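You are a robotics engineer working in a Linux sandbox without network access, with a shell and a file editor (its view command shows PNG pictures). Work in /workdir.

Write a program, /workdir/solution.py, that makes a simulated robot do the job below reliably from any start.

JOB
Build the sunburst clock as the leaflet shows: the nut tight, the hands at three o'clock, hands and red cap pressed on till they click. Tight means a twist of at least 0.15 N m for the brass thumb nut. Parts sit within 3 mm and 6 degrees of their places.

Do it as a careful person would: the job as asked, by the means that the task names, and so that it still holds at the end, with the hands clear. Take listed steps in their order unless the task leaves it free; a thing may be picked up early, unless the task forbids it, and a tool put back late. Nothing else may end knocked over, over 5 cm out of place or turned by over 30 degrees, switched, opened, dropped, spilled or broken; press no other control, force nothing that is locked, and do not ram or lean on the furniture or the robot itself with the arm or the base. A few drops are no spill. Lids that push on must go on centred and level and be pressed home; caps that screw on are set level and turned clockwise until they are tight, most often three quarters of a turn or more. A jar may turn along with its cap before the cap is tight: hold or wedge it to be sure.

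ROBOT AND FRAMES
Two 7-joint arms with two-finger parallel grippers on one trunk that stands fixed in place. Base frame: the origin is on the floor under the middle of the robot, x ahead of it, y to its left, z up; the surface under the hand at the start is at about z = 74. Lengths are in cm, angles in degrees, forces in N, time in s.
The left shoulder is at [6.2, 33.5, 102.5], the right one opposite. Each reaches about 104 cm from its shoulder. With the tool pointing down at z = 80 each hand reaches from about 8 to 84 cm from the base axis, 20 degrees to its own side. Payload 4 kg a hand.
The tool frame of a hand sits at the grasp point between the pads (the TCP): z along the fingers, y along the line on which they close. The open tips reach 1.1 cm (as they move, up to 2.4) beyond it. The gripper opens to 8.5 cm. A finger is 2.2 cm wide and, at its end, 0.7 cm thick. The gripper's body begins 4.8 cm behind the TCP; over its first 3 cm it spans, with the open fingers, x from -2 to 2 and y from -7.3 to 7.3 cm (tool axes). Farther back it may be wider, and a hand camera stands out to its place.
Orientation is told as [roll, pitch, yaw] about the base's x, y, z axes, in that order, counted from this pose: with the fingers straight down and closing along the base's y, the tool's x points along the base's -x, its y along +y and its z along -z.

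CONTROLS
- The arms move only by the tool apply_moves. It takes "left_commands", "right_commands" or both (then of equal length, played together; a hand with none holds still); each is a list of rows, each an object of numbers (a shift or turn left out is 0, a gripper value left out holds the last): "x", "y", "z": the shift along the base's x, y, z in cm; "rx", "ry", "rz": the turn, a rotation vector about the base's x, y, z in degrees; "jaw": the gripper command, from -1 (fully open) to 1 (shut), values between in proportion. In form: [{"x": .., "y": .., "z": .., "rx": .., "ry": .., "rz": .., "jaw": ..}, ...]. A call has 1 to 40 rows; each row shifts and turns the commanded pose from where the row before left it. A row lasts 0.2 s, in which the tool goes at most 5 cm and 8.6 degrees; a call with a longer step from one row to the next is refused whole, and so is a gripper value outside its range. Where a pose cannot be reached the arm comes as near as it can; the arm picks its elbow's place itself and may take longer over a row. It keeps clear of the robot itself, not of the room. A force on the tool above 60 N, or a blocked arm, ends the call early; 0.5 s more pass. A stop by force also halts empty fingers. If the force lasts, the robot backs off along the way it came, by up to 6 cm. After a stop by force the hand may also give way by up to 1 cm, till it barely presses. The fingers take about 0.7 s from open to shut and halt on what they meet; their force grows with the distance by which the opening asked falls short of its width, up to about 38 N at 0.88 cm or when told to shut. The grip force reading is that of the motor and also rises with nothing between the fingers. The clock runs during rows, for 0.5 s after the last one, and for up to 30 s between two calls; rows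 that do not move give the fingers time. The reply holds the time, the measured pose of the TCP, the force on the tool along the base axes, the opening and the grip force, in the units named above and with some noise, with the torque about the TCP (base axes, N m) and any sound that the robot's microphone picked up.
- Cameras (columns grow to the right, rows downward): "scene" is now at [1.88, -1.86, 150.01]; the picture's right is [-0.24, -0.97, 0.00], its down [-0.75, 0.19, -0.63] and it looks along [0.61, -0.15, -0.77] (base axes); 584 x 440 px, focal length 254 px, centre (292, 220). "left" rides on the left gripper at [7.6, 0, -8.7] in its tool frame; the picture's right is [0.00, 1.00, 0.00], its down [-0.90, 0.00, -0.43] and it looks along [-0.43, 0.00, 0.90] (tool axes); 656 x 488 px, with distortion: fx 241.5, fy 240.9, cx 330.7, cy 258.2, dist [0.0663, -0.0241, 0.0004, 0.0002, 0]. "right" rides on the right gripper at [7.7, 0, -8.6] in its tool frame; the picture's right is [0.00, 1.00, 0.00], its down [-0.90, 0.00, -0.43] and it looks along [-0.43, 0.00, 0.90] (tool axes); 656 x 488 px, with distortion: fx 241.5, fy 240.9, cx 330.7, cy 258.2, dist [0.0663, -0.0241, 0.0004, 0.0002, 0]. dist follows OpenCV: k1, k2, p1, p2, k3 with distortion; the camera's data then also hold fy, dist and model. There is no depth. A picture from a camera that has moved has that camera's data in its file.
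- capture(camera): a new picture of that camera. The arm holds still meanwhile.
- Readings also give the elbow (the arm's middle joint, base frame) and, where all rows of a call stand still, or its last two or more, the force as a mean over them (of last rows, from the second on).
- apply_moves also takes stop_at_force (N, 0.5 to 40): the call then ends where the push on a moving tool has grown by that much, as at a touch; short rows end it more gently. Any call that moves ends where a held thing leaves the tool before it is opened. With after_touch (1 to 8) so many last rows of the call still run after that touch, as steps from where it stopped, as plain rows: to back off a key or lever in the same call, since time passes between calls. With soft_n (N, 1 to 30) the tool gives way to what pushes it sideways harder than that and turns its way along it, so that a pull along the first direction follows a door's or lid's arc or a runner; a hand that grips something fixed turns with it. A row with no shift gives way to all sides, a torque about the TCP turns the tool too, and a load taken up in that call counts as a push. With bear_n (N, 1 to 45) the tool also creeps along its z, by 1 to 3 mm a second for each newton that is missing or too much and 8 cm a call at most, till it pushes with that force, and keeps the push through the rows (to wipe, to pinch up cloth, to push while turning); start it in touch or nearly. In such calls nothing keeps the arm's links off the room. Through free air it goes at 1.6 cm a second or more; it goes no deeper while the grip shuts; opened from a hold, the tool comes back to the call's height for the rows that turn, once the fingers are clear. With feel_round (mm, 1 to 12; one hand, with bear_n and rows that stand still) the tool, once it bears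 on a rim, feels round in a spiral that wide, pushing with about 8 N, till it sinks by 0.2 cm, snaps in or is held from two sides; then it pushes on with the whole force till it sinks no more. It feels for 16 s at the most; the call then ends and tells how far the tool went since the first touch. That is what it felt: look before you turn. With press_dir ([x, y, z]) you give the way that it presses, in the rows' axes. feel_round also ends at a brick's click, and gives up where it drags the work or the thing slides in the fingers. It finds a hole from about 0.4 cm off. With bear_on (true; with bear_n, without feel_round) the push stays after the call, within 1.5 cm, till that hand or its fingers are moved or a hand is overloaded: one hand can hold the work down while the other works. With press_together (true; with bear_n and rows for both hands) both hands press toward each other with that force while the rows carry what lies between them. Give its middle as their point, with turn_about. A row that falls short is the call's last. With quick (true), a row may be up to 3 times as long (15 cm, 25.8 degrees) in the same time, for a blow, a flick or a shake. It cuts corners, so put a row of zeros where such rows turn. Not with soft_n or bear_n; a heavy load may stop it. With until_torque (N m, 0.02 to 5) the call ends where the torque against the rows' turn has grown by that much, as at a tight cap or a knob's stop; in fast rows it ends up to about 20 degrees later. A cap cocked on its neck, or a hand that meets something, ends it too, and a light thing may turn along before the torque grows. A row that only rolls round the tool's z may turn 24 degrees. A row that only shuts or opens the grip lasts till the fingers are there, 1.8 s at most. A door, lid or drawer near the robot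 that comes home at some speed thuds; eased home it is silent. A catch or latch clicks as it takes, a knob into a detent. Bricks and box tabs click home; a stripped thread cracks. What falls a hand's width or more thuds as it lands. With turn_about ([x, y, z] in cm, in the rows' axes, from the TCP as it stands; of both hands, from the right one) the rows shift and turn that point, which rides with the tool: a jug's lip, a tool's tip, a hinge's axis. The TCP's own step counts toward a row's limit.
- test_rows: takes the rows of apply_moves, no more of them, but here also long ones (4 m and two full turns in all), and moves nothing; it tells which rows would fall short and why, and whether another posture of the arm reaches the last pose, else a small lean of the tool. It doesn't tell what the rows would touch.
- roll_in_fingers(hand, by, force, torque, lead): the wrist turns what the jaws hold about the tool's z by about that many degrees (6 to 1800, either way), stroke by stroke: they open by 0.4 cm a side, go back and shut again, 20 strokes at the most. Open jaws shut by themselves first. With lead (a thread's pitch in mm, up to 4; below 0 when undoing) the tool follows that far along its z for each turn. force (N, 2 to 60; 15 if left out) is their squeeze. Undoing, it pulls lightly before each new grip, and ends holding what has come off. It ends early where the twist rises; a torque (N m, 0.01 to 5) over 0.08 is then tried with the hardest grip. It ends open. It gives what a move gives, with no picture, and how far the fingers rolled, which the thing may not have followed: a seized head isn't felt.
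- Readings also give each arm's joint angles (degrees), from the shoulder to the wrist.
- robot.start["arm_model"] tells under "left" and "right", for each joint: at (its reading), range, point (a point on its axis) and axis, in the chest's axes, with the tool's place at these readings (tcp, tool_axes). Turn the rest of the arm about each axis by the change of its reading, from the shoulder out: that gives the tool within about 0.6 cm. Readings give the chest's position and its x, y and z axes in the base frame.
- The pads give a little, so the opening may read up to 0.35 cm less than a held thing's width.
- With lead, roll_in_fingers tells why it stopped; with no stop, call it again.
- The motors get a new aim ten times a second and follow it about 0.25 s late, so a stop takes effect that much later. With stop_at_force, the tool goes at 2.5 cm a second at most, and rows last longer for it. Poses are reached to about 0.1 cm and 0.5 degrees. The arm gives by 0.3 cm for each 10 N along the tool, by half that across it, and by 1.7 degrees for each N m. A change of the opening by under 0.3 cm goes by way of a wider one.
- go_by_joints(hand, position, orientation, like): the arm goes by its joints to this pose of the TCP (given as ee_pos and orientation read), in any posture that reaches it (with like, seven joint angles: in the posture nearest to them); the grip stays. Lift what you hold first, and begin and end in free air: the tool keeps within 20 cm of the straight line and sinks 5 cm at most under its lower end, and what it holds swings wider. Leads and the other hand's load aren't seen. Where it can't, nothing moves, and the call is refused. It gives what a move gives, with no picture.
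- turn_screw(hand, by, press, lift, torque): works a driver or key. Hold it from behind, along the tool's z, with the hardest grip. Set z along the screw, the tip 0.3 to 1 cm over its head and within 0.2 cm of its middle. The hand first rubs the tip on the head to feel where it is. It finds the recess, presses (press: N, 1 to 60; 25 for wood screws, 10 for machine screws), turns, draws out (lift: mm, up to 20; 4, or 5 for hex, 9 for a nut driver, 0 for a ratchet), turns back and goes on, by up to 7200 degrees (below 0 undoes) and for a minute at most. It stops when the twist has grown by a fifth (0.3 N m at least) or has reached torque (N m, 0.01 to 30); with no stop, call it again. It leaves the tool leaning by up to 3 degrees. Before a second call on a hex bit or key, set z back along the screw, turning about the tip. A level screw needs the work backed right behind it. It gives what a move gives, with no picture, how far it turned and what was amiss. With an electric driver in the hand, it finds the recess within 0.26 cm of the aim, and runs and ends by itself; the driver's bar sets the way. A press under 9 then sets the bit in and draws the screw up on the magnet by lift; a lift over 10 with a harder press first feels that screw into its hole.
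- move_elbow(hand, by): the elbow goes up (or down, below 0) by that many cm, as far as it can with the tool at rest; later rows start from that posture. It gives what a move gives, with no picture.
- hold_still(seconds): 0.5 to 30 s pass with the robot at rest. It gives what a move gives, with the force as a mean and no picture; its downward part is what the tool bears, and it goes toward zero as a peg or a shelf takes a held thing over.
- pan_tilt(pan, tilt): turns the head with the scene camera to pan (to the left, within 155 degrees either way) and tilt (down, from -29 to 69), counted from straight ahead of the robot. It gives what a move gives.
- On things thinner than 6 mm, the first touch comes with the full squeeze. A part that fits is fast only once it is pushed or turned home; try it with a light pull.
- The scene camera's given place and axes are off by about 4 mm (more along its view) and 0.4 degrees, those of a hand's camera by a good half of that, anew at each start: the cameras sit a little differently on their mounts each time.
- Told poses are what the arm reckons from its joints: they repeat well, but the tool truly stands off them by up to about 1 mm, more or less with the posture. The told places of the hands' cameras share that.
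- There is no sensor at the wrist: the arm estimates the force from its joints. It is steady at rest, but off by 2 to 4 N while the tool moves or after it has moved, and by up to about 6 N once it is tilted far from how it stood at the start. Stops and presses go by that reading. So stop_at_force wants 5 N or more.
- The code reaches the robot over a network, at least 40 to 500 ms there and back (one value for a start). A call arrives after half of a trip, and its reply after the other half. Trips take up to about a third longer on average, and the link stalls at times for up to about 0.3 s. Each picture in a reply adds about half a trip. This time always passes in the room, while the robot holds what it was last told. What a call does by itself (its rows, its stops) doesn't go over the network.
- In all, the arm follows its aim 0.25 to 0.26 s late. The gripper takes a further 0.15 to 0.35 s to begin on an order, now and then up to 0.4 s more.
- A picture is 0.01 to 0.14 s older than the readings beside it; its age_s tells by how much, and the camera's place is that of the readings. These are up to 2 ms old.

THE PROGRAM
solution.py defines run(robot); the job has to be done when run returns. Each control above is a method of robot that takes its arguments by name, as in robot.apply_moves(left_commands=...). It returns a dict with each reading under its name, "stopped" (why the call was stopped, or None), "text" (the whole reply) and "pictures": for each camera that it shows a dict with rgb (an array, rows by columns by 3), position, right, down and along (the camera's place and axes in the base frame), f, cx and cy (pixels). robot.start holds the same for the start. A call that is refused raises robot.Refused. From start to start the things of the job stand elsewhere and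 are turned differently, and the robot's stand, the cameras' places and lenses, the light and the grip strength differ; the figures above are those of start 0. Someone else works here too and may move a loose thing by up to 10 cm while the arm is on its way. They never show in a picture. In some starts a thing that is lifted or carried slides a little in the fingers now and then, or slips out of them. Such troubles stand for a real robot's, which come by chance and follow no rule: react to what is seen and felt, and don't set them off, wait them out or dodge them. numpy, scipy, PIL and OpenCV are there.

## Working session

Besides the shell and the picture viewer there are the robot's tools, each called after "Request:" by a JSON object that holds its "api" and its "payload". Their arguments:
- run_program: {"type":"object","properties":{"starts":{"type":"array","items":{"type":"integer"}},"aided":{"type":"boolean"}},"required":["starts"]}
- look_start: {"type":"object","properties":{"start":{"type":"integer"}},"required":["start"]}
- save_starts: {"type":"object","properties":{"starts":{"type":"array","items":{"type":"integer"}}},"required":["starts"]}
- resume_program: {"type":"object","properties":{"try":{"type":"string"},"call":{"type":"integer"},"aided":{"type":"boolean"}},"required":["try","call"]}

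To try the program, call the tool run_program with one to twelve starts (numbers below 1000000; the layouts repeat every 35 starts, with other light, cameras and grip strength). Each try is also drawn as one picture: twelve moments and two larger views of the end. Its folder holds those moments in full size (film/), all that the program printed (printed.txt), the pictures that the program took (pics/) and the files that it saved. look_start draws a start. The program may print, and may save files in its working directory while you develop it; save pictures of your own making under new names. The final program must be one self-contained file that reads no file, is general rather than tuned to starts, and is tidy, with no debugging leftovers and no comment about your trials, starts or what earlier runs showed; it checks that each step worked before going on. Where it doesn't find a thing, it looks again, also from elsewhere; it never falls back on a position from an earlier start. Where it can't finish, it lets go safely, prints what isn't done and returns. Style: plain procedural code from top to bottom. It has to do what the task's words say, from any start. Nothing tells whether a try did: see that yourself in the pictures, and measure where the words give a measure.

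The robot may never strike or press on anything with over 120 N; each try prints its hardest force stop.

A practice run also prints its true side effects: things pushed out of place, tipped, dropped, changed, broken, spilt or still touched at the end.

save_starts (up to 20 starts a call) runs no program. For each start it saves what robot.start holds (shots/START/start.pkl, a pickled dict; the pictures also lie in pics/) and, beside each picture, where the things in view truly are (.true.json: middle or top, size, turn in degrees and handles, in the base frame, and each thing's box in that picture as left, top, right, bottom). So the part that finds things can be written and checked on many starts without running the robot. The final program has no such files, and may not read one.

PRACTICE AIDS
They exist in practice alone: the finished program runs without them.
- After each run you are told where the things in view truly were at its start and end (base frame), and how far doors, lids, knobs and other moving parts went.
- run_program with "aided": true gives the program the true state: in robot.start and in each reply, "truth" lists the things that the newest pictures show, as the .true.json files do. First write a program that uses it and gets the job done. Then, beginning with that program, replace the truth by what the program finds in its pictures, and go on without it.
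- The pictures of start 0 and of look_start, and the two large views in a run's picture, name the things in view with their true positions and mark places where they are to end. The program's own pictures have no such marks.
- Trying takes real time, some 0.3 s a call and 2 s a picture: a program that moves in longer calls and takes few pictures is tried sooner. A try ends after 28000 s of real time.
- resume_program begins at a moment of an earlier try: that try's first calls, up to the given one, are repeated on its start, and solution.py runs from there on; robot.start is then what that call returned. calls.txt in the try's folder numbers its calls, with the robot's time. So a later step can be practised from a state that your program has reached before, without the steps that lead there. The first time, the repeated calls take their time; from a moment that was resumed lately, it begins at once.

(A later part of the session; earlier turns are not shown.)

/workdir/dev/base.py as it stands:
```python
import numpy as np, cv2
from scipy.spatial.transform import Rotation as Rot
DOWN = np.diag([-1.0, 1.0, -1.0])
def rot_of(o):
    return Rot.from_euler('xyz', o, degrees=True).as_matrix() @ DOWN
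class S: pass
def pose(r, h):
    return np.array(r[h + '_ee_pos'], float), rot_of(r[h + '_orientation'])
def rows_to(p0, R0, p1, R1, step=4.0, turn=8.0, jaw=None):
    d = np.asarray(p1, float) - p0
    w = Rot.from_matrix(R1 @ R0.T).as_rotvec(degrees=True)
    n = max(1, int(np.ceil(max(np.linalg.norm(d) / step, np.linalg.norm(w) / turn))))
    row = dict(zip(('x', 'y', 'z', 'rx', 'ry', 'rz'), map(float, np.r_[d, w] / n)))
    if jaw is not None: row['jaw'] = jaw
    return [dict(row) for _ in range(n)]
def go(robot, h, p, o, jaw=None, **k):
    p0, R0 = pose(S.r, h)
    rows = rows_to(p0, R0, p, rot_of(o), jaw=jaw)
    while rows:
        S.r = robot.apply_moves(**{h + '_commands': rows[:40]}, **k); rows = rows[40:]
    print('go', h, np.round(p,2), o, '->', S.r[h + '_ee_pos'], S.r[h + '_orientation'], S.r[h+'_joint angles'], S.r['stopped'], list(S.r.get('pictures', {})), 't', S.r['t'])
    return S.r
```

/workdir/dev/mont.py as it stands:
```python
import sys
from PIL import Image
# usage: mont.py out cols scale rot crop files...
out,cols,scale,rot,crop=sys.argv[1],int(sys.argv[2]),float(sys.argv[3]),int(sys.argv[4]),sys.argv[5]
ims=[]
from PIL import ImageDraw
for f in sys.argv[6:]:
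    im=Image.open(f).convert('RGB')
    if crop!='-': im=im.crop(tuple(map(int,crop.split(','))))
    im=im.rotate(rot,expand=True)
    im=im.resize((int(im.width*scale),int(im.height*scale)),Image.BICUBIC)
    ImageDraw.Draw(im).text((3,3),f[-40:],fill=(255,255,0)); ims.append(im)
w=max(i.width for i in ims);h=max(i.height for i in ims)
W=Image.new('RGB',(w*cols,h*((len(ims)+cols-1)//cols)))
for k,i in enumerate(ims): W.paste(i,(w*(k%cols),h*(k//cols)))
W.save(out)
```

View /workdir/dev/a.png

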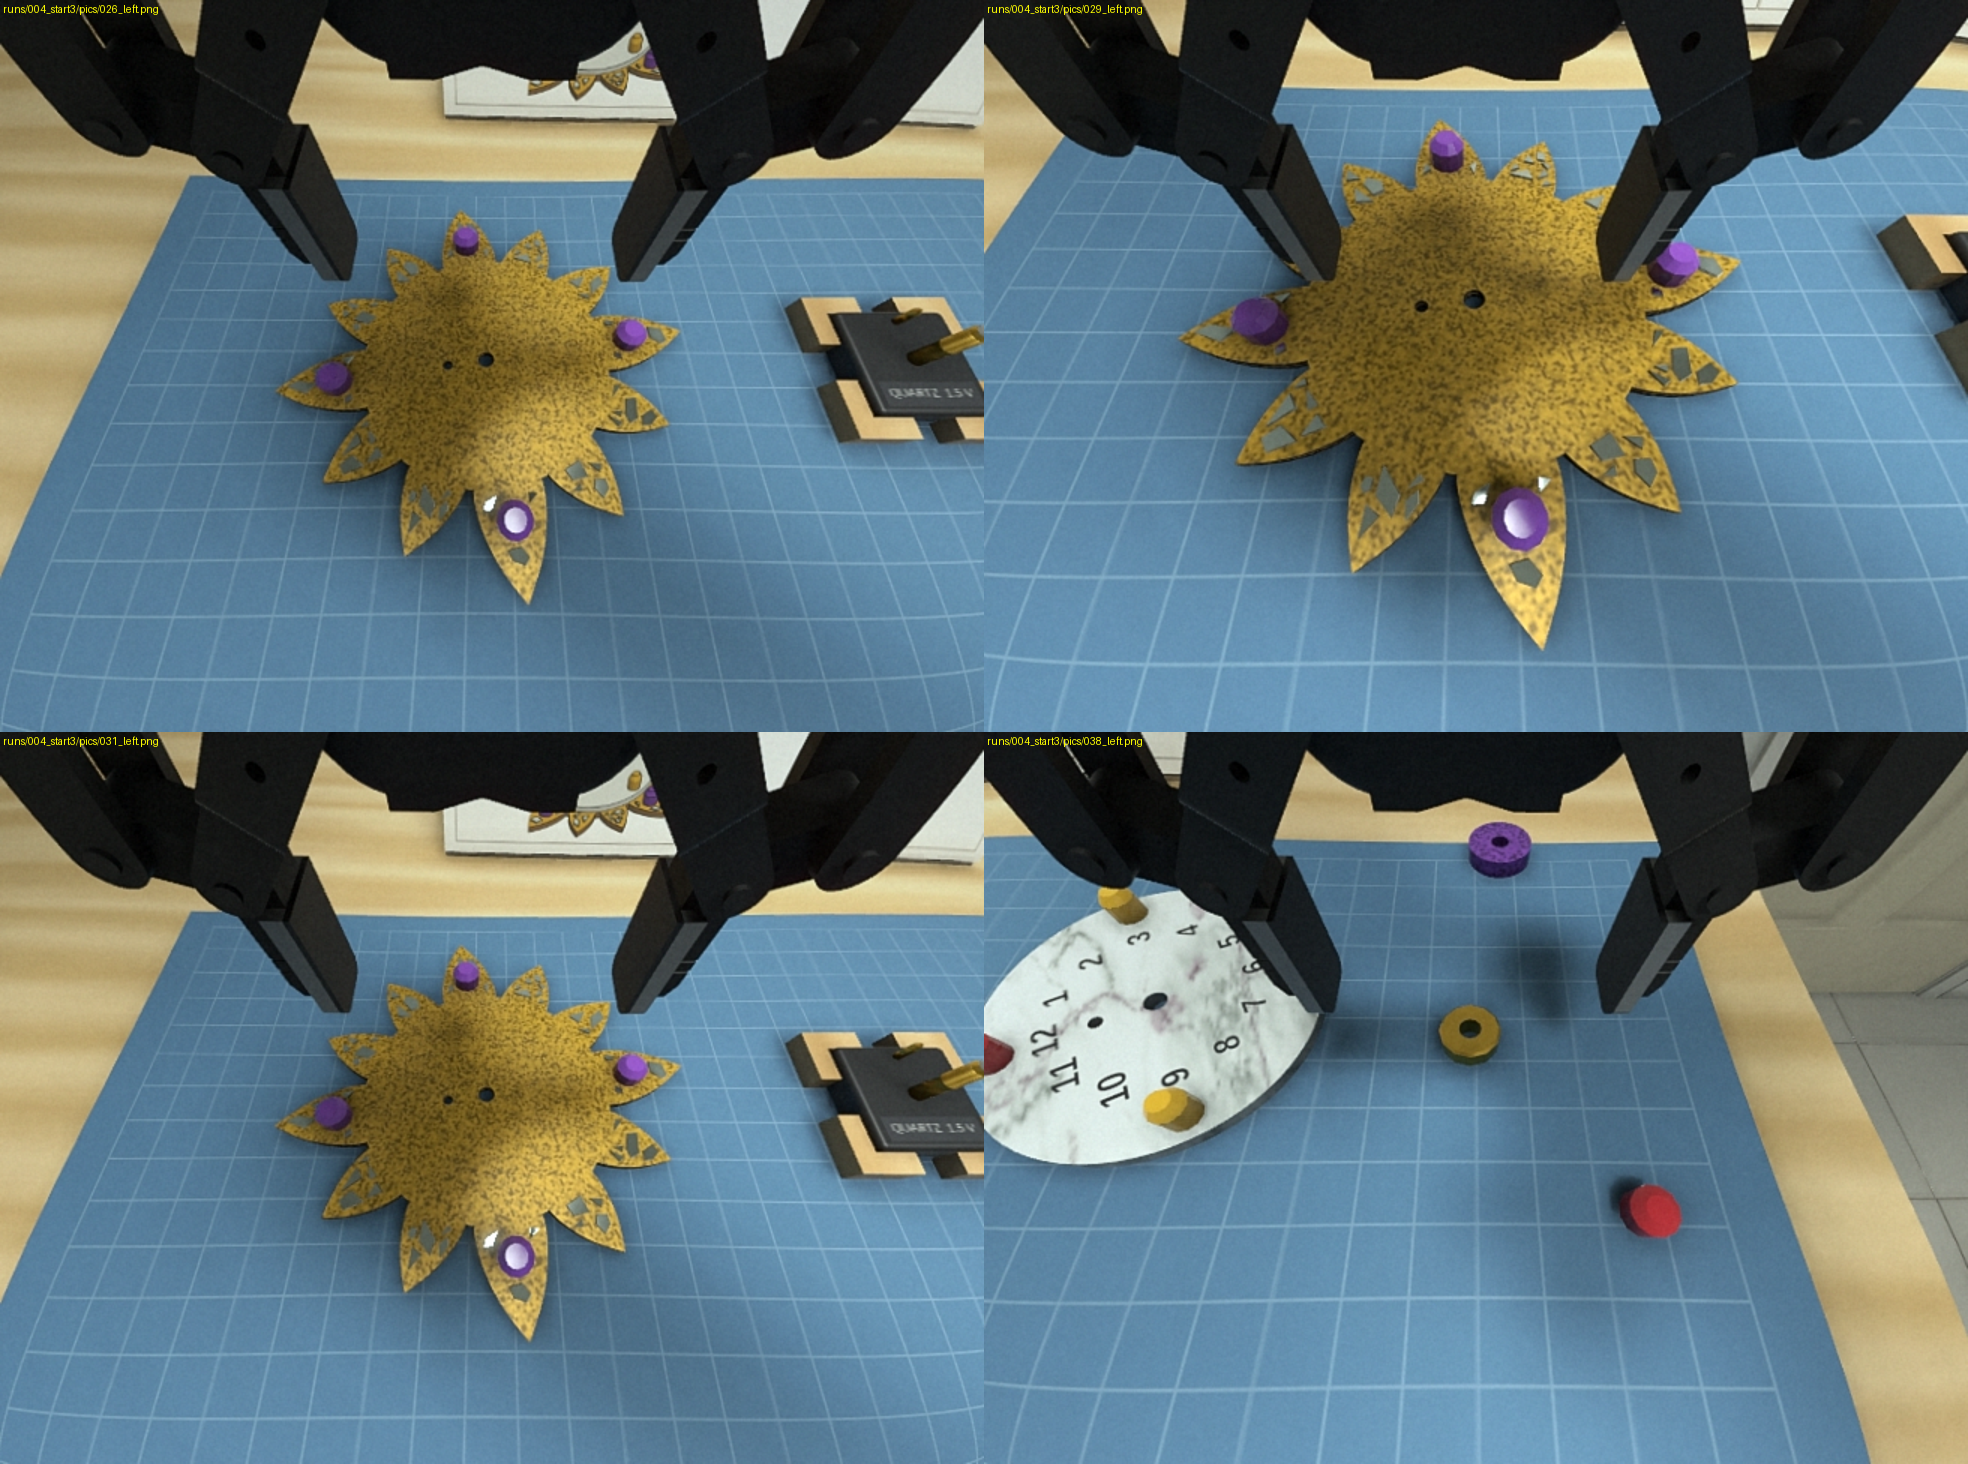

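View /workdir/dev/b.png

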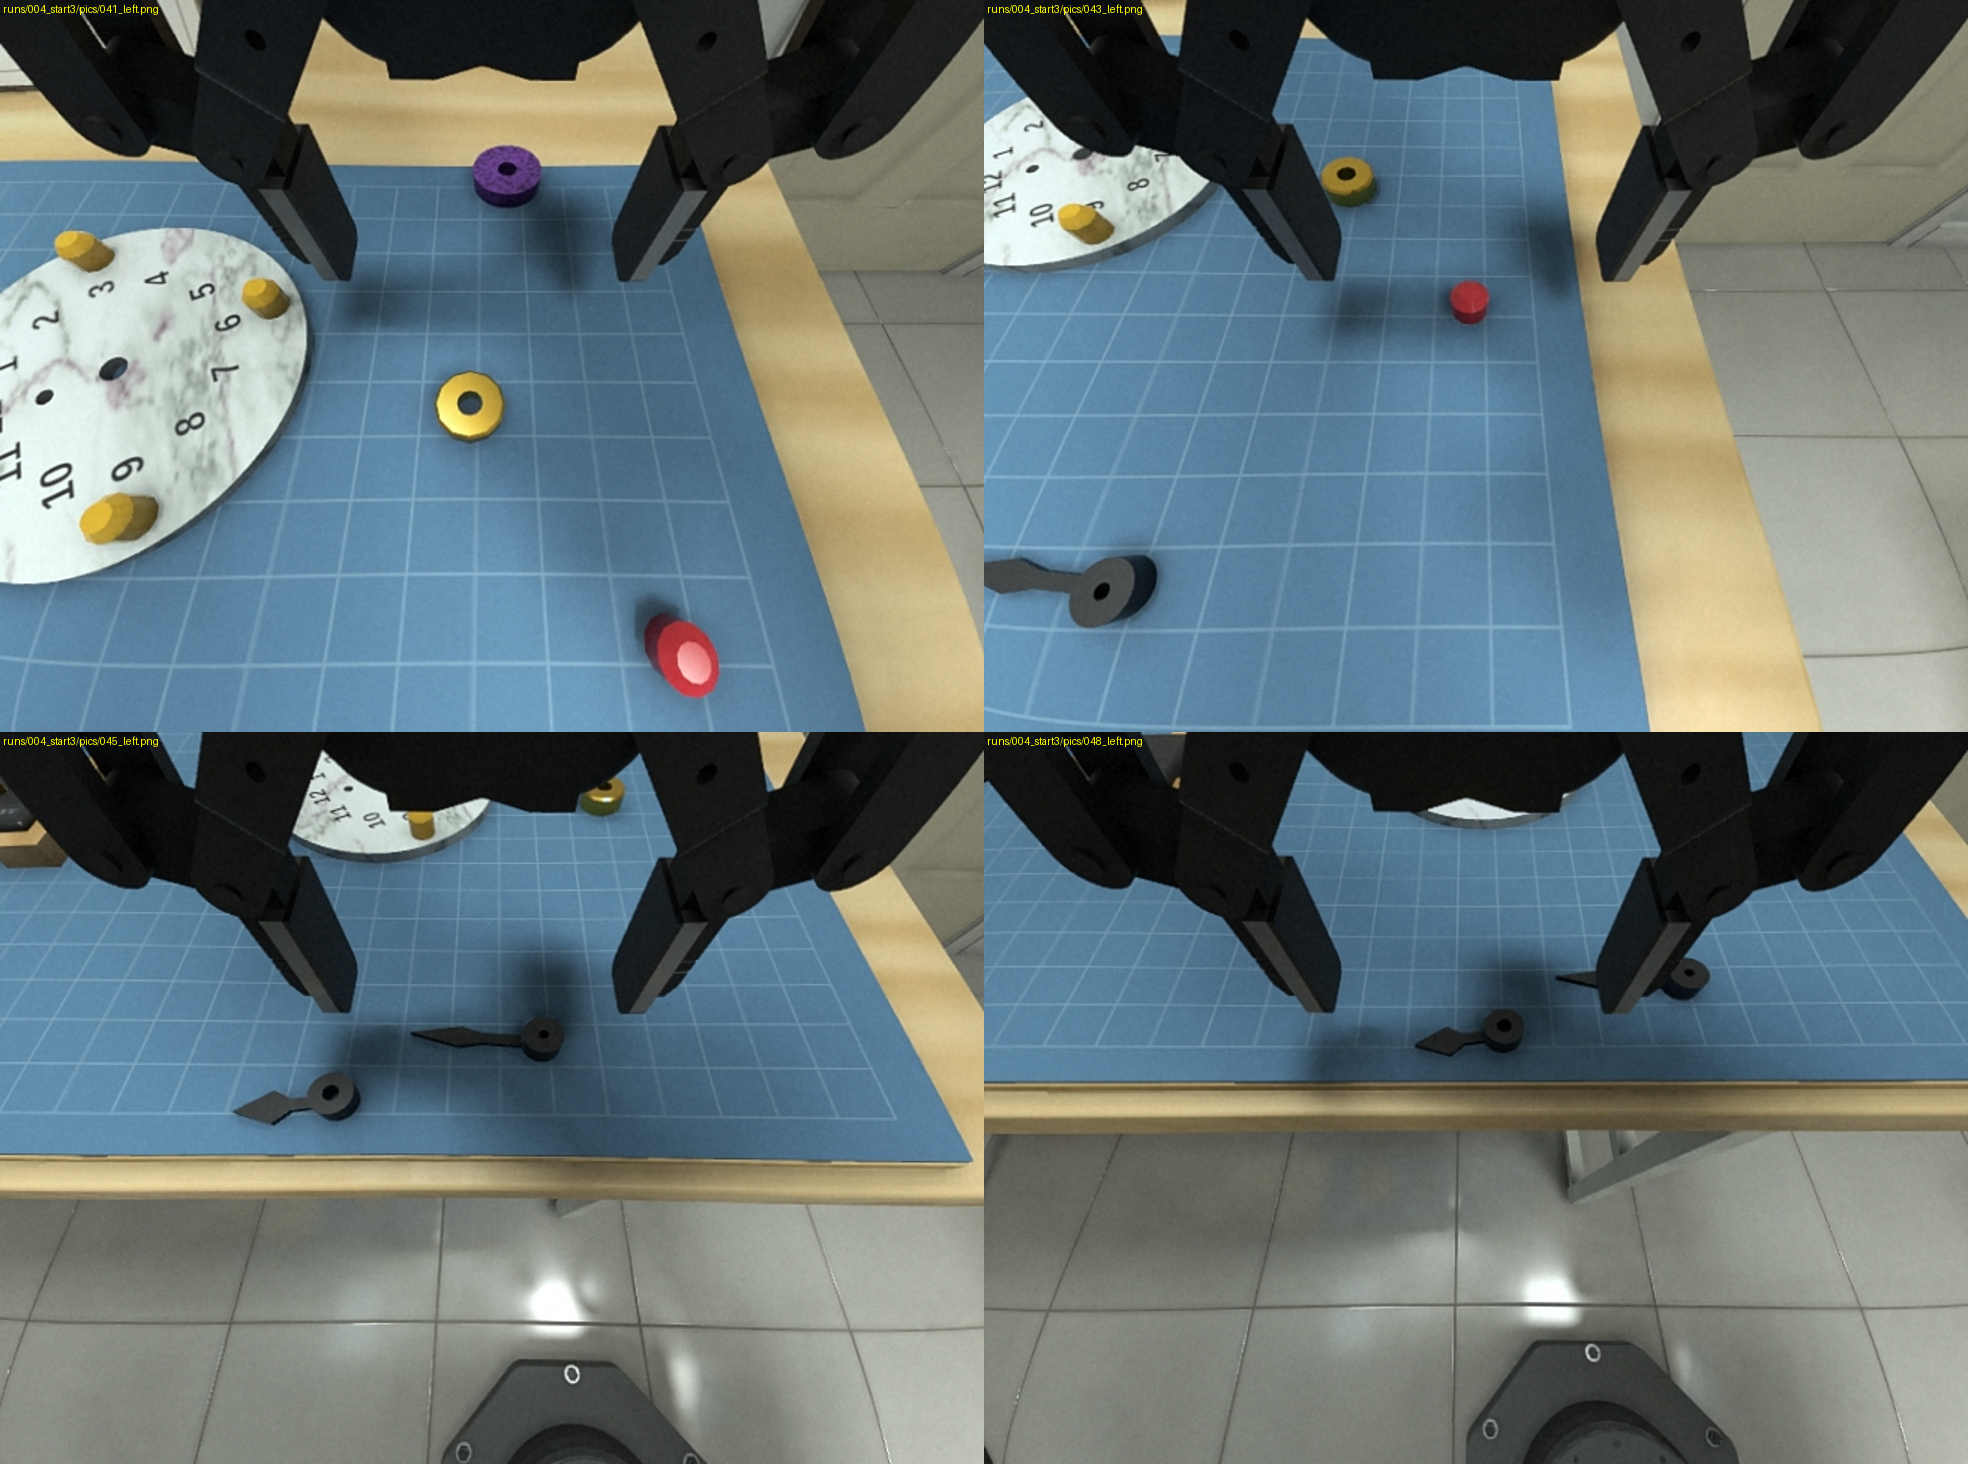

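```bash
cd /workdir; P=runs/004_start3/pics; python3 dev/mont.py dev/a.png 2 3.5 180 200,130,470,380 $P/024_left.png $P/034_left.png $P/036_left.png $P/029_left.png; cat $P/024_left.json
```

```text
{"position": [55.0, 39.92, 93.66], "right": [-0.0021, 1.0, 0.0052], "down": [0.903, -0.0003, 0.4298], "along": [0.4298, 0.0056, -0.9029], "f": 241.5, "cx": 330.7, "cy": 258.2, "fy": 240.9, "dist": [0.0663, -0.0241, 0.0004, 0.0002, 0], "model": "radial", "age_s": 0.02}
```

View /workdir/dev/a.png

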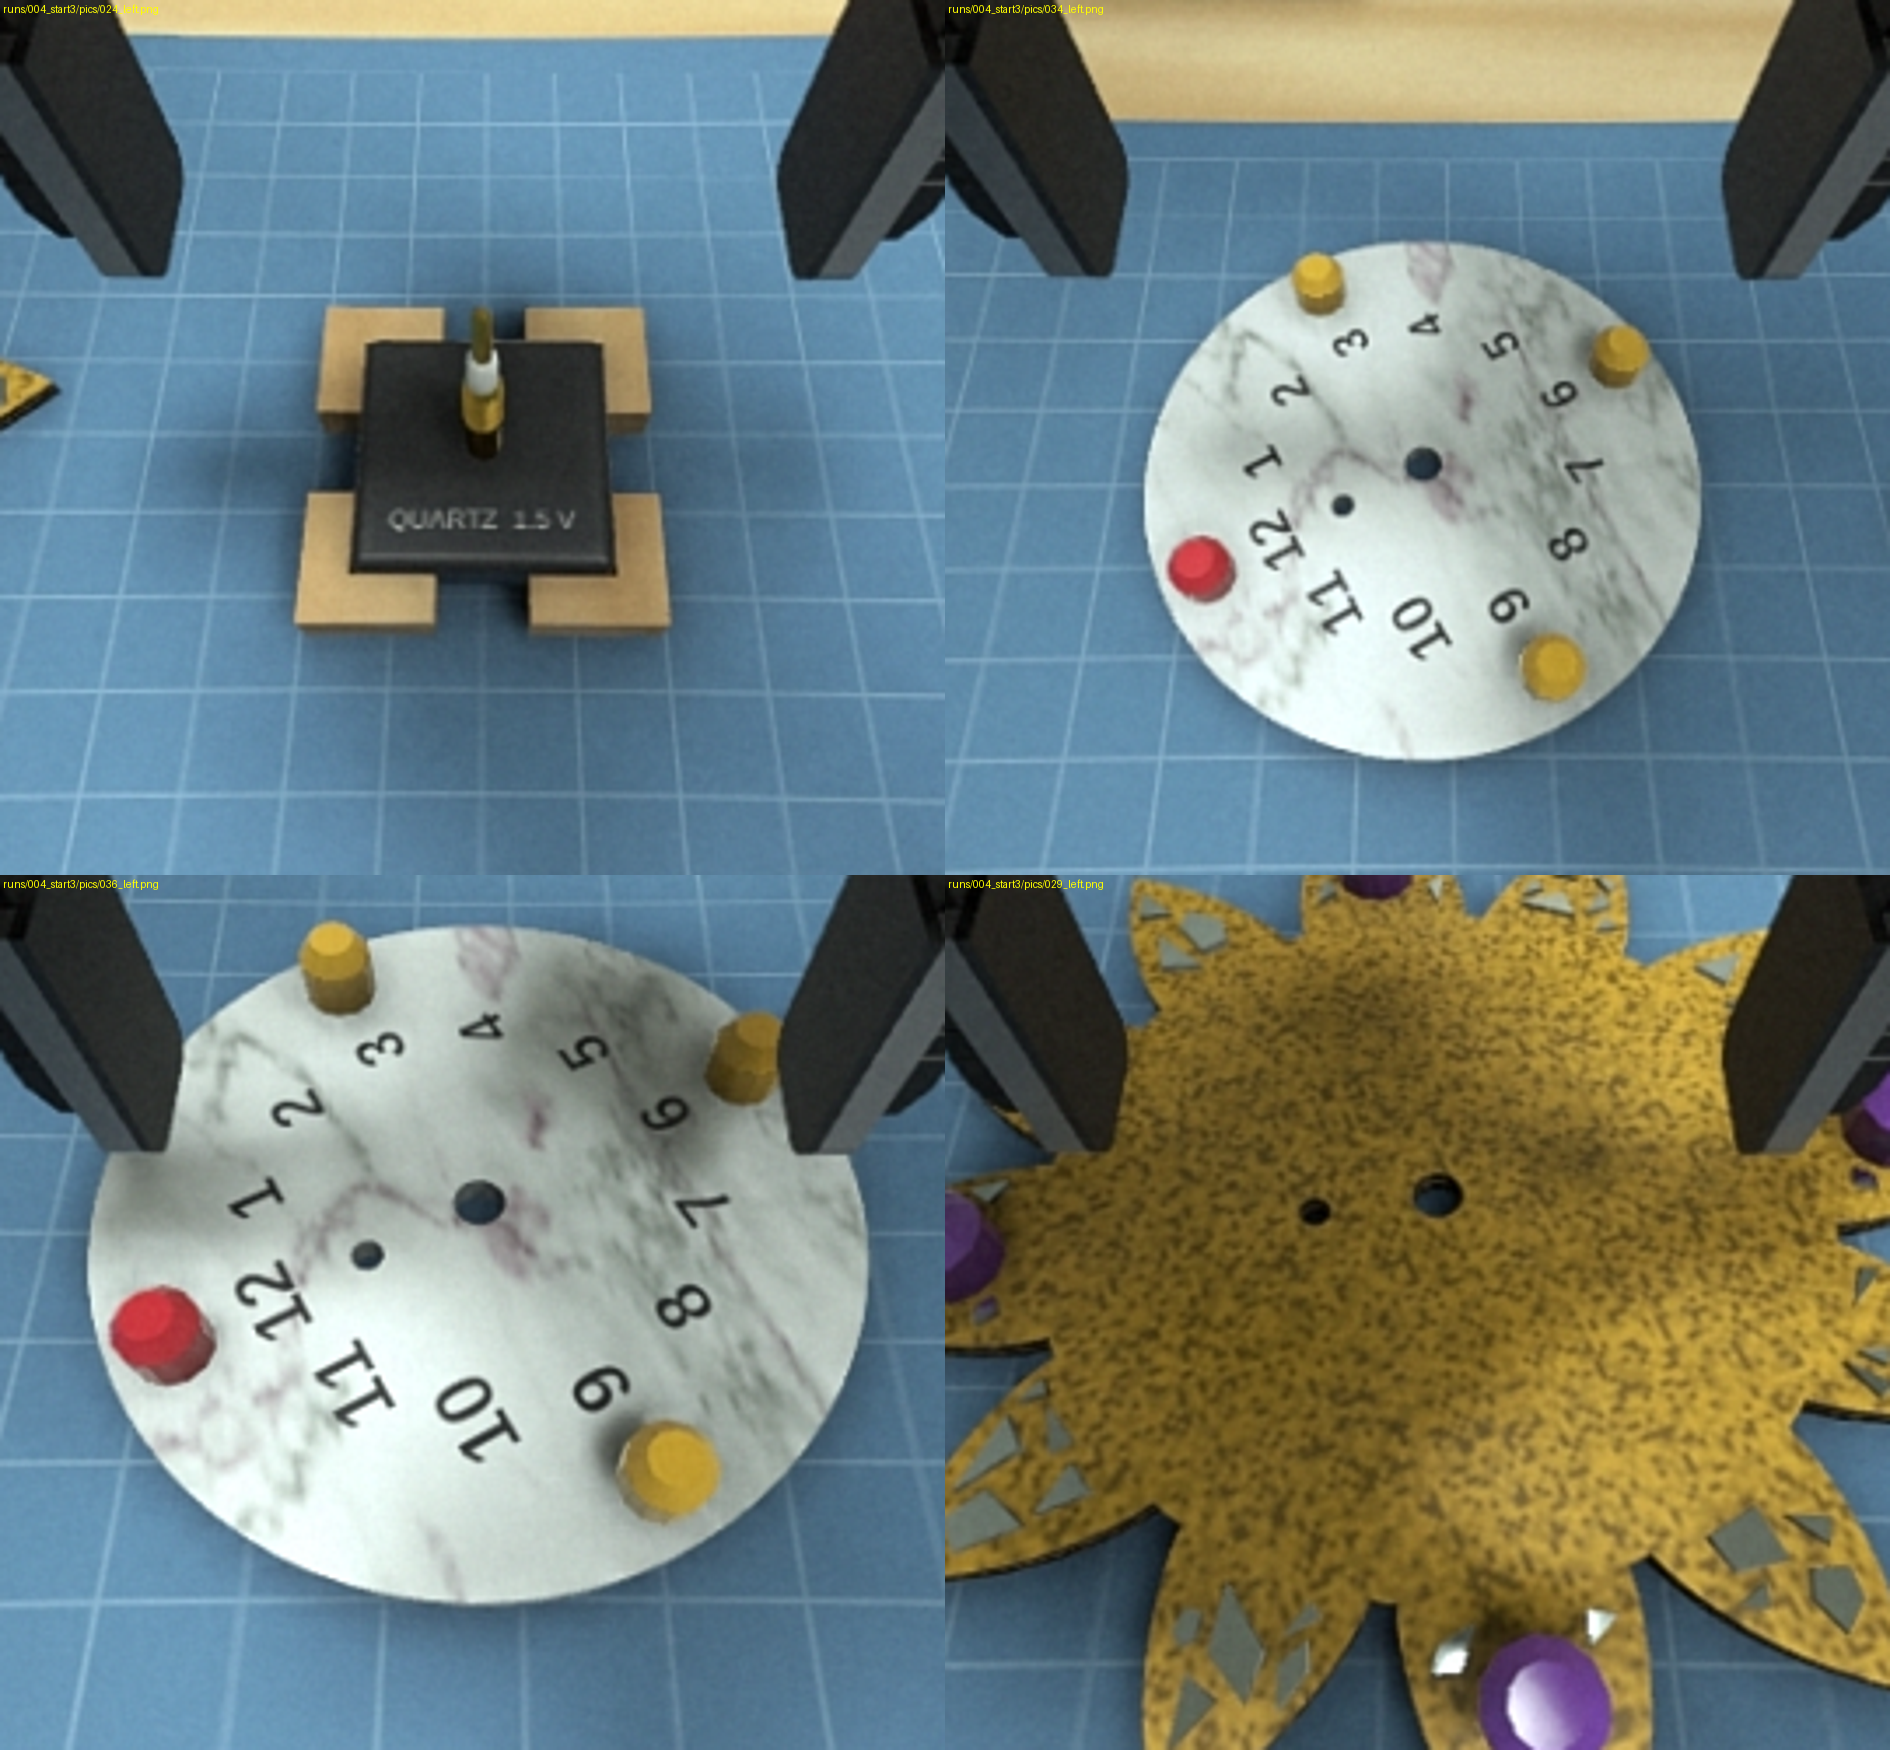

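```bash
cd /workdir; cat dev/base.py > solution.py; cat >> solution.py <<'E'
import pickle
LOG=[]
def cap(robot, h, tag):
    r = robot.capture(camera=h)
    LOG.append(dict(tag=tag, pic=r['pictures'][h], p=S.r[h+'_ee_pos'], o=S.r[h+'_orientation'], j=S.r[h+'_joint angles'], w=S.r[h+'_grip_width']))
def run(robot):
    S.r = robot.start
    h='left'
    c=np.array([62.5,40,0])
    for yaw in (0,45,90,135,180,225):
        a=np.radians(yaw); u=np.array([np.cos(a),np.sin(a),0])
        go(robot,h,c+[0,0,90],[0,0,yaw]); cap(robot,h,'top')
        go(robot,h,c+[0,0,84.5],[0,0,yaw]); cap(robot,h,'top')
    for yaw in (180,135,90,45,0):
        a=np.radians(yaw); u=np.array([np.cos(a),np.sin(a),0])
        go(robot,h,c+[0,0,88],[0,0,yaw])
        if yaw in (90,45,0):
            go(robot,h,c-4*u+[0,0,85],[0,-20,yaw]); cap(robot,h,'side')
            go(robot,h,c-1*u+[0,0,81],[0,-30,yaw]); cap(robot,h,'side')
            go(robot,h,c+1*u+[0,0,81],[0,-40,yaw]); cap(robot,h,'side')
            go(robot,h,c+[0,0,88],[0,0,yaw])
    go(robot,h,[52,40,88],[0,0,0])
    for jaw in (-1,-0.5,0,0.3,0.5,0.7,1):
        go(robot,h,[52,40,78.5],[0,0,0],jaw=jaw)
        S.r=robot.apply_moves(left_commands=[{'jaw':jaw}]*3)
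        print('free', S.r['left_ee_pos'],S.r['left_force'],S.r['left_grip_width'],S.r['left_gripper_force'])
        cap(robot,h,'jaw')
        S.r=robot.apply_moves(left_commands=[{'z':-0.15}]*25,stop_at_force=6)
        print('touch',jaw,S.r['left_ee_pos'],S.r['left_force'],S.r['left_grip_width'],S.r['stopped'])
        r=robot.hold_still(seconds=1); print(r['left_ee_pos'],r['left_force'])
        cap(robot,h,'touch')
    print(S.r['text'])
    go(robot,h,[52,40,90],[0,0,0])
    pickle.dump(LOG,open('log.pkl','wb'))
E
```

```text
(no output)
```

Request:
{"api": "run_program", "payload": {"starts": [3]}}

```text
start 3: the program ran to its end; ended at 130 s after 94 calls; force stops 0; side effects: none; picture: runs/005_start3/film.png
truly, at the start (base frame, cm): gold sunburst middle [62.8, 61.2, 75.7], turned 9.0 degrees; marble clock face middle [65.8, 20.7, 75.7], turned 29.0 degrees; purple spacer ring middle [75.7, 6.8, 75.2], turned 37.0 degrees; brass thumb nut middle [64.4, 8.3, 75.2], turned 150.0 degrees; short hour hand middle [45.9, 21.5, 75.2], turned 98.0 degrees; long minute hand middle [48.8, 14.6, 75.2], turned -4.0 degrees; red shaft cap middle [57.9, 2.7, 75.4], turned -172.0 degrees; clock movement middle [62.5, 40.0, 78.3], turned -90.0 degrees; blue project board middle [60.5, 40.0, 75.0], turned -90.0 degrees
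truly, at the end (base frame, cm): gold sunburst middle [62.8, 61.2, 75.7], turned 9.0 degrees; marble clock face middle [65.8, 20.7, 75.7], turned 29.0 degrees; purple spacer ring middle [75.7, 6.8, 75.2], turned 37.0 degrees; brass thumb nut middle [64.4, 8.3, 75.2], turned 150.0 degrees; short hour hand middle [45.9, 21.5, 75.2], turned 98.0 degrees; long minute hand middle [48.8, 14.6, 75.2], turned -4.0 degrees; red shaft cap middle [57.9, 2.7, 75.4], turned -172.0 degrees; clock movement middle [62.5, 40.0, 78.3], turned -90.0 degrees; blue project board middle [60.5, 40.0, 75.0], turned -90.0 degrees; clock leaflet middle [93.4, 43.3, 87.3], turned -92.0 degrees
 pose now lies on the row's line, as far along as the tool got
[52.03, 39.94, 77.14] [-0.1, 0.8, 1.0]
go left [52.  40.  78.5] [0, 0, 0] -> [51.98, 39.99, 78.54] [0.0, 0.0, -0.4] [34.3, 74.9, 88.5, 103.6, -75.7, 85.1, -111.0] None [] t 100.4
free [51.97, 39.99, 78.53] [-0.6, -0.3, 1.0] 2.11 0.3
touch 0.5 [51.97, 40.0, 77.19] [-0.2, 0.4, 2.0] 2.15 stopped in row 12 (left hand): the force on the tool changed by as much as was asked; the commanded pose now lies on the row's line, as far along as the tool got
[52.0, 40.0, 77.19] [0.3, 0.0, 1.4]
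go left [52.  40.  78.5] [0, 0, 0] -> [52.02, 39.96, 78.51] [0.0, 0.1, 0.1] [34.3, 74.6, 88.0, 103.5, -75.3, 84.5, -111.8] None [] t 110.3
free [52.01, 39.97, 78.5] [-1.6, 1.0, 1.1] 1.25 0.1
touch 0.7 [51.98, 40.03, 77.23] [-1.3, 1.3, 2.6] 1.25 stopped in row 12 (left hand): the force on the tool changed by as much as was asked; the commanded pose now lies on the row's line, as far along as the tool got
[52.0, 40.02, 77.22] [-0.6, 1.4, 2.4]
go left [52.  40.  78.5] [0, 0, 0] -> [52.0, 39.98, 78.46] [0.3, -0.3, 0.1] [34.5, 74.2, 87.6, 104.0, -75.3, 83.6, -111.8] None [] t 120.1
free [52.0, 39.98, 78.46] [-0.6, 1.6, 2.2] 0.0 31.2
touch 1 [52.05, 39.99, 77.19] [-0.6, 0.6, 2.5] 0.0 stopped in row 11 (left hand): the force on the tool changed by as much as was asked; the commanded pose now lies on the row's line, as far along as the tool got
[52.07, 39.98, 77.19] [-0.5, 0.6, 2.4]
t: 125.8
left_ee_pos: [52.05, 39.99, 77.19]
left_orientation: [0.3, -0.3, 0.1]
left_force: [-0.6, 0.6, 2.5]
left_moment: [-0.03, -0.08, -0.11]
left_grip_width: 0.0
left_gripper_force: 31.4
left_joint angles: [34.3, 75.2, 86.3, 104.2, -76.5, 82.5, -111.5]
left_elbow: [40.4, 10.89, 112.62]
right_ee_pos: [50.74, -49.23, 104.13]
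right_orientation: [-0.1, -0.2, 0.1]
right_force: [0.9, 0.9, -0.6]
right_moment: [-0.17, 0.07, -0.05]
right_grip_width: 8.5
right_gripper_force: 0.1
right_joint angles: [11.0, 28.4, 51.2, 79.2, -22.0, 82.5, -140.4]
right_elbow: [26.22, -29.9, 139.29]
left joints allow a turn about the tool's z of: [360.0, -60.0]
chest position: [0.0, -0.01, 102.49]
chest axes: [[1.0, 0.0, 0.0], [0.0, 1.0, 0.0], [0.0, 0.0, 1.0]]
head pan, tilt: [35.8, 44.2]
stopped in row 11 (left hand): the force on the tool changed by as much as was asked; the commanded pose now lies on the row's line, as far along as the tool got
go left [52 40 90] [0, 0, 0] -> [51.97, 40.02, 90.02] [0.0, 0.0, 0.1] [35.3, 63.8, 95.7, 97.2, -63.3, 92.0, -116.5] None [] t 130.3
```

```bash
cd /workdir; cut -c1-170 runs/005_start3/printed.txt | head -62; ls runs/005_start3; ls runs/005_start3/pics/*.png | tr '\n' ' '
```

```text
go left [62.5 40.  90. ] [0, 0, 0] -> [62.55, 40.04, 90.01] [0.1, 0.2, 0.0] [8.6, 44.4, 30.8, 72.3, -22.4, 69.3, -157.2] None [] t 2.1
go left [62.5 40.  84.5] [0, 0, 0] -> [62.45, 39.94, 84.5] [0.0, 0.0, 0.0] [8.4, 47.8, 29.6, 76.7, -24.5, 61.8, -155.3] None [] t 4.2
go left [62.5 40.  90. ] [0, 0, 45] -> [62.53, 40.01, 89.98] [0.1, -0.3, 44.7] [26.6, 69.6, 93.8, 73.8, -71.2, 98.7, -175.3] None [] t 7.6
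go left [62.5 40.  84.5] [0, 0, 45] -> [62.42, 40.04, 84.46] [-0.4, 0.1, 45.2] [26.9, 74.0, 91.5, 77.9, -75.0, 94.8, -173.4] None [] t 9.6
go left [62.5 40.  90. ] [0, 0, 90] -> [62.35, 40.11, 84.93] [-0.3, -0.1, 48.7] [25.5, 84.4, 108.9, 77.9, -88.7, 109.6, -175.2] None [] t 11.7
go left [62.5 40.  84.5] [0, 0, 90] -> [62.36, 40.09, 84.96] [-0.4, 0.0, 48.7] [25.5, 84.4, 108.9, 77.9, -88.7, 109.6, -175.2] None [] t 13.4
go left [62.5 40.  90. ] [0, 0, 135] -> [62.36, 40.09, 84.96] [-0.4, 0.0, 48.7] [25.5, 84.4, 108.9, 77.9, -88.7, 109.6, -175.2] None [] t 15.2
go left [62.5 40.  84.5] [0, 0, 135] -> [62.36, 40.09, 84.96] [-0.4, 0.0, 48.7] [25.5, 84.4, 108.9, 77.9, -88.7, 109.6, -175.2] None [] t 17.0
go left [62.5 40.  90. ] [0, 0, 180] -> [62.36, 40.09, 84.96] [-0.4, 0.0, 48.7] [25.5, 84.4, 108.9, 77.9, -88.7, 109.6, -175.2] None [] t 18.8
go left [62.5 40.  84.5] [0, 0, 180] -> [62.36, 40.09, 84.96] [-0.4, 0.0, 48.7] [25.5, 84.4, 108.9, 77.9, -88.7, 109.6, -175.2] None [] t 20.6
go left [62.5 40.  90. ] [0, 0, 225] -> [62.36, 40.09, 84.96] [-0.4, 0.0, 48.7] [25.5, 84.4, 108.9, 77.9, -88.7, 109.6, -175.2] None [] t 22.4
go left [62.5 40.  84.5] [0, 0, 225] -> [62.36, 40.09, 84.96] [-0.4, 0.0, 48.7] [25.5, 84.4, 108.9, 77.9, -88.7, 109.6, -175.2] None [] t 24.1
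go left [62.5 40.  88. ] [0, 0, 180] -> [62.36, 40.09, 84.96] [-0.4, 0.0, 48.7] [25.5, 84.4, 108.9, 77.9, -88.7, 109.6, -175.2] None [] t 25.9
go left [62.5 40.  88. ] [0, 0, 135] -> [62.36, 40.09, 84.96] [-0.4, 0.0, 48.7] [25.5, 84.4, 108.9, 77.9, -88.7, 109.6, -175.2] None [] t 27.1
go left [62.5 40.  88. ] [0, 0, 90] -> [62.36, 40.09, 84.96] [-0.4, 0.0, 48.7] [25.5, 84.4, 108.9, 77.9, -88.7, 109.6, -175.2] None [] t 28.4
go left [62.5 36.  85. ] [0, -20, 90] -> [62.36, 40.09, 84.96] [-0.4, 0.0, 48.7] [25.5, 84.4, 108.9, 77.9, -88.7, 109.6, -175.2] None [] t 29.5
go left [62.5 39.  81. ] [0, -30, 90] -> [62.36, 40.09, 84.96] [-0.4, 0.0, 48.7] [25.5, 84.4, 108.9, 77.9, -88.7, 109.6, -175.2] None [] t 31.4
go left [62.5 41.  81. ] [0, -40, 90] -> [62.24, 39.9, 84.89] [0.1, -0.2, 48.7] [25.6, 85.4, 110.3, 77.9, -89.5, 110.6, -175.4] None [] t 33.2
go left [62.5 40.  88. ] [0, 0, 90] -> [62.24, 39.92, 84.88] [0.1, -0.2, 48.7] [25.6, 85.4, 110.2, 77.9, -89.5, 110.6, -175.4] None [] t 35.0
go left [62.5 40.  88. ] [0, 0, 45] -> [62.56, 40.07, 87.94] [-0.3, 0.1, 45.3] [25.3, 79.5, 106.4, 75.3, -83.9, 108.5, -172.9] None [] t 36.1
go left [59.67 37.17 85.  ] [0, -20, 45] -> [59.68, 37.18, 85.06] [-0.1, -20.3, 44.7] [45.4, 86.6, 110.4, 102.5, -86.9, 89.3, -166.5] None [] t 37.7
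go left [61.79 39.29 81.  ] [0, -30, 45] -> [61.78, 39.22, 81.03] [0.3, -29.8, 45.1] [47.6, 95.5, 109.1, 106.5, -96.1, 80.7, -167.9] None [] t 39.8
go left [63.21 40.71 81.  ] [0, -40, 45] -> [63.23, 40.69, 81.03] [-0.2, -40.1, 44.9] [50.8, 101.4, 109.3, 110.7, -102.8, 72.6, -168.0] None [] t 41.8
go left [62.5 40.  88. ] [0, 0, 45] -> [62.51, 40.06, 87.93] [0.1, 0.0, 45.0] [26.3, 75.5, 99.9, 75.1, -78.1, 102.9, -173.5] None [] t 44.6
go left [62.5 40.  88. ] [0, 0, 0] -> [62.52, 39.94, 87.98] [-0.1, 0.2, -0.1] [26.5, 71.0, 92.6, 74.8, -72.1, 97.4, -130.0] None [] t 46.9
go left [58.5 40.  85. ] [0, -20, 0] -> [58.49, 40.1, 85.04] [0.2, -20.4, -0.1] [37.0, 70.2, 94.5, 110.1, -89.5, 81.6, -104.6] None [] t 48.6
go left [61.5 40.  81. ] [0, -30, 0] -> [61.47, 39.96, 80.98] [-0.2, -29.7, 0.3] [36.5, 75.0, 88.4, 115.6, -106.9, 77.3, -96.9] None [] t 50.7
go left [63.5 40.  81. ] [0, -40, 0] -> [63.55, 39.98, 81.03] [0.3, -40.1, -0.3] [36.6, 77.7, 85.5, 121.0, -122.5, 77.8, -88.4] None [] t 52.6
go left [62.5 40.  88. ] [0, 0, 0] -> [62.48, 40.04, 87.94] [0.0, -0.2, 0.1] [26.7, 71.3, 93.1, 75.5, -72.6, 97.4, -129.6] None [] t 55.7
go left [52 40 88] [0, 0, 0] -> [51.99, 39.94, 88.02] [-0.1, -0.1, 0.0] [35.1, 68.4, 97.8, 98.8, -67.5, 94.0, -114.0] None [] t 57.2
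go left [52.  40.  78.5] [0, 0, 0] -> [52.05, 40.09, 78.47] [-0.1, 0.3, 0.0] [34.1, 77.0, 90.6, 103.2, -76.9, 87.8, -111.2] None [] t 58.7
free [52.04, 40.04, 78.51] [-0.9, -1.3, 1.3] 8.5 0.0
touch -1 [52.02, 40.03, 75.88] [-2.0, 0.6, 1.8] 8.5 stopped in row 21 (left hand): the force on the tool changed by as much as was asked; the commanded pose now lies on t
[52.04, 40.04, 75.88] [-1.8, 1.0, 1.3]
go left [52.  40.  78.5] [0, 0, 0] -> [51.95, 39.99, 78.48] [0.0, 0.2, 0.0] [34.3, 76.1, 89.6, 103.4, -76.3, 86.6, -111.4] None [] t 70.3
free [51.95, 39.99, 78.47] [-2.5, 0.5, -0.9] 6.44 0.1
touch -0.5 [52.01, 40.02, 76.57] [-2.1, -0.6, 0.6] 6.44 stopped in row 16 (left hand): the force on the tool changed by as much as was asked; the commanded pose now lies 
[52.02, 40.02, 76.57] [-1.7, -0.5, 0.5]
go left [52.  40.  78.5] [0, 0, 0] -> [52.02, 39.99, 78.5] [0.0, 0.0, 0.1] [34.3, 75.9, 89.6, 103.6, -76.4, 86.3, -111.3] None [] t 80.9
free [52.01, 39.99, 78.49] [-2.3, 0.5, -0.3] 4.25 0.1
touch 0 [52.0, 40.03, 77.0] [-1.0, -0.8, 1.2] 4.25 stopped in row 12 (left hand): the force on the tool changed by as much as was asked; the commanded pose now lies on th
[52.02, 40.02, 77.0] [-0.9, -0.6, 0.6]
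go left [52.  40.  78.5] [0, 0, 0] -> [52.04, 39.95, 78.48] [0.0, 0.0, 0.1] [34.4, 75.5, 89.0, 103.5, -76.1, 85.7, -111.5] None [] t 90.7
free [52.04, 39.96, 78.48] [-0.3, 0.7, -0.2] 2.92 0.1
touch 0.3 [52.02, 39.94, 77.14] [-0.5, 0.8, 1.4] 2.92 stopped in row 12 (left hand): the force on the tool changed by as much as was asked; the commanded pose now lies on
[52.03, 39.94, 77.14] [-0.1, 0.8, 1.0]
go left [52.  40.  78.5] [0, 0, 0] -> [51.98, 39.99, 78.54] [0.0, 0.0, -0.4] [34.3, 74.9, 88.5, 103.6, -75.7, 85.1, -111.0] None [] t 100.4
free [51.97, 39.99, 78.53] [-0.6, -0.3, 1.0] 2.11 0.3
touch 0.5 [51.97, 40.0, 77.19] [-0.2, 0.4, 2.0] 2.15 stopped in row 12 (left hand): the force on the tool changed by as much as was asked; the commanded pose now lies on 
[52.0, 40.0, 77.19] [0.3, 0.0, 1.4]
go left [52.  40.  78.5] [0, 0, 0] -> [52.02, 39.96, 78.51] [0.0, 0.1, 0.1] [34.3, 74.6, 88.0, 103.5, -75.3, 84.5, -111.8] None [] t 110.3
free [52.01, 39.97, 78.5] [-1.6, 1.0, 1.1] 1.25 0.1
touch 0.7 [51.98, 40.03, 77.23] [-1.3, 1.3, 2.6] 1.25 stopped in row 12 (left hand): the force on the tool changed by as much as was asked; the commanded pose now lies on
[52.0, 40.02, 77.22] [-0.6, 1.4, 2.4]
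go left [52.  40.  78.5] [0, 0, 0] -> [52.0, 39.98, 78.46] [0.3, -0.3, 0.1] [34.5, 74.2, 87.6, 104.0, -75.3, 83.6, -111.8] None [] t 120.1
free [52.0, 39.98, 78.46] [-0.6, 1.6, 2.2] 0.0 31.2
touch 1 [52.05, 39.99, 77.19] [-0.6, 0.6, 2.5] 0.0 stopped in row 11 (left hand): the force on the tool changed by as much as was asked; the commanded pose now lies on th
[52.07, 39.98, 77.19] [-0.5, 0.6, 2.4]
t: 125.8
left_ee_pos: [52.05, 39.99, 77.19]
left_orientation: [0.3, -0.3, 0.1]
left_force: [-0.6, 0.6, 2.5]
calls.txt
film
film.png
log.pkl
pics
printed.txt
solution.py
runs/005_start3/pics/000_left.png runs/005_start3/pics/000_right.png runs/005_start3/pics/000_scene.png runs/005_start3/pics/002_left.png runs/005_start3/pics/004_left.png runs/005_start3/pics/007_left.png runs/005_start3/pics/009_left.png runs/005_start3/pics/011_left.png runs/005_start3/pics/014_left.png runs/005_start3/pics/016_left.png runs/005_start3/pics/018_left.png runs/005_start3/pics/021_left.png runs/005_start3/pics/023_left.png runs/005_start3/pics/025_left.png runs/005_start3/pics/028_left.png runs/005_start3/pics/034_left.png runs/005_start3/pics/036_left.png runs/005_start3/pics/038_left.png runs/005_start3/pics/043_left.png runs/005_start3/pics/045_left.png runs/005_start3/pics/048_left.png runs/005_start3/pics/053_left.png runs/005_start3/pics/055_left.png runs/005_start3/pics/058_left.png runs/005_start3/pics/064_left.png runs/005_start3/pics/068_left.png runs/005_start3/pics/072_left.png runs/005_start3/pics/076_left.png runs/005_start3/pics/079_left.png runs/005_start3/pics/083_left.png runs/005_start3/pics/087_left.png runs/005_start3/pics/091_left.png runs/005_start3/pics/094_left.png runs/005_start3/pics/098_left.png runs/005_start3/pics/102_left.png runs/005_start3/pics/106_left.png runs/005_start3/pics/109_left.png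 runs/005_start3/pics/113_left.png 
```

```bash
cd /workdir; P=runs/005_start3/pics; python3 dev/mont.py dev/a.png 3 2.6 180 210,100,450,380 $P/034_left.png $P/036_left.png $P/038_left.png $P/043_left.png $P/045_left.png $P/048_left.png; python3 dev/mont.py dev/b.png 2 1.4 180 - $P/072_left.png $P/087_left.png $P/102_left.png $P/113_left.png
```

```text
(no output)
```

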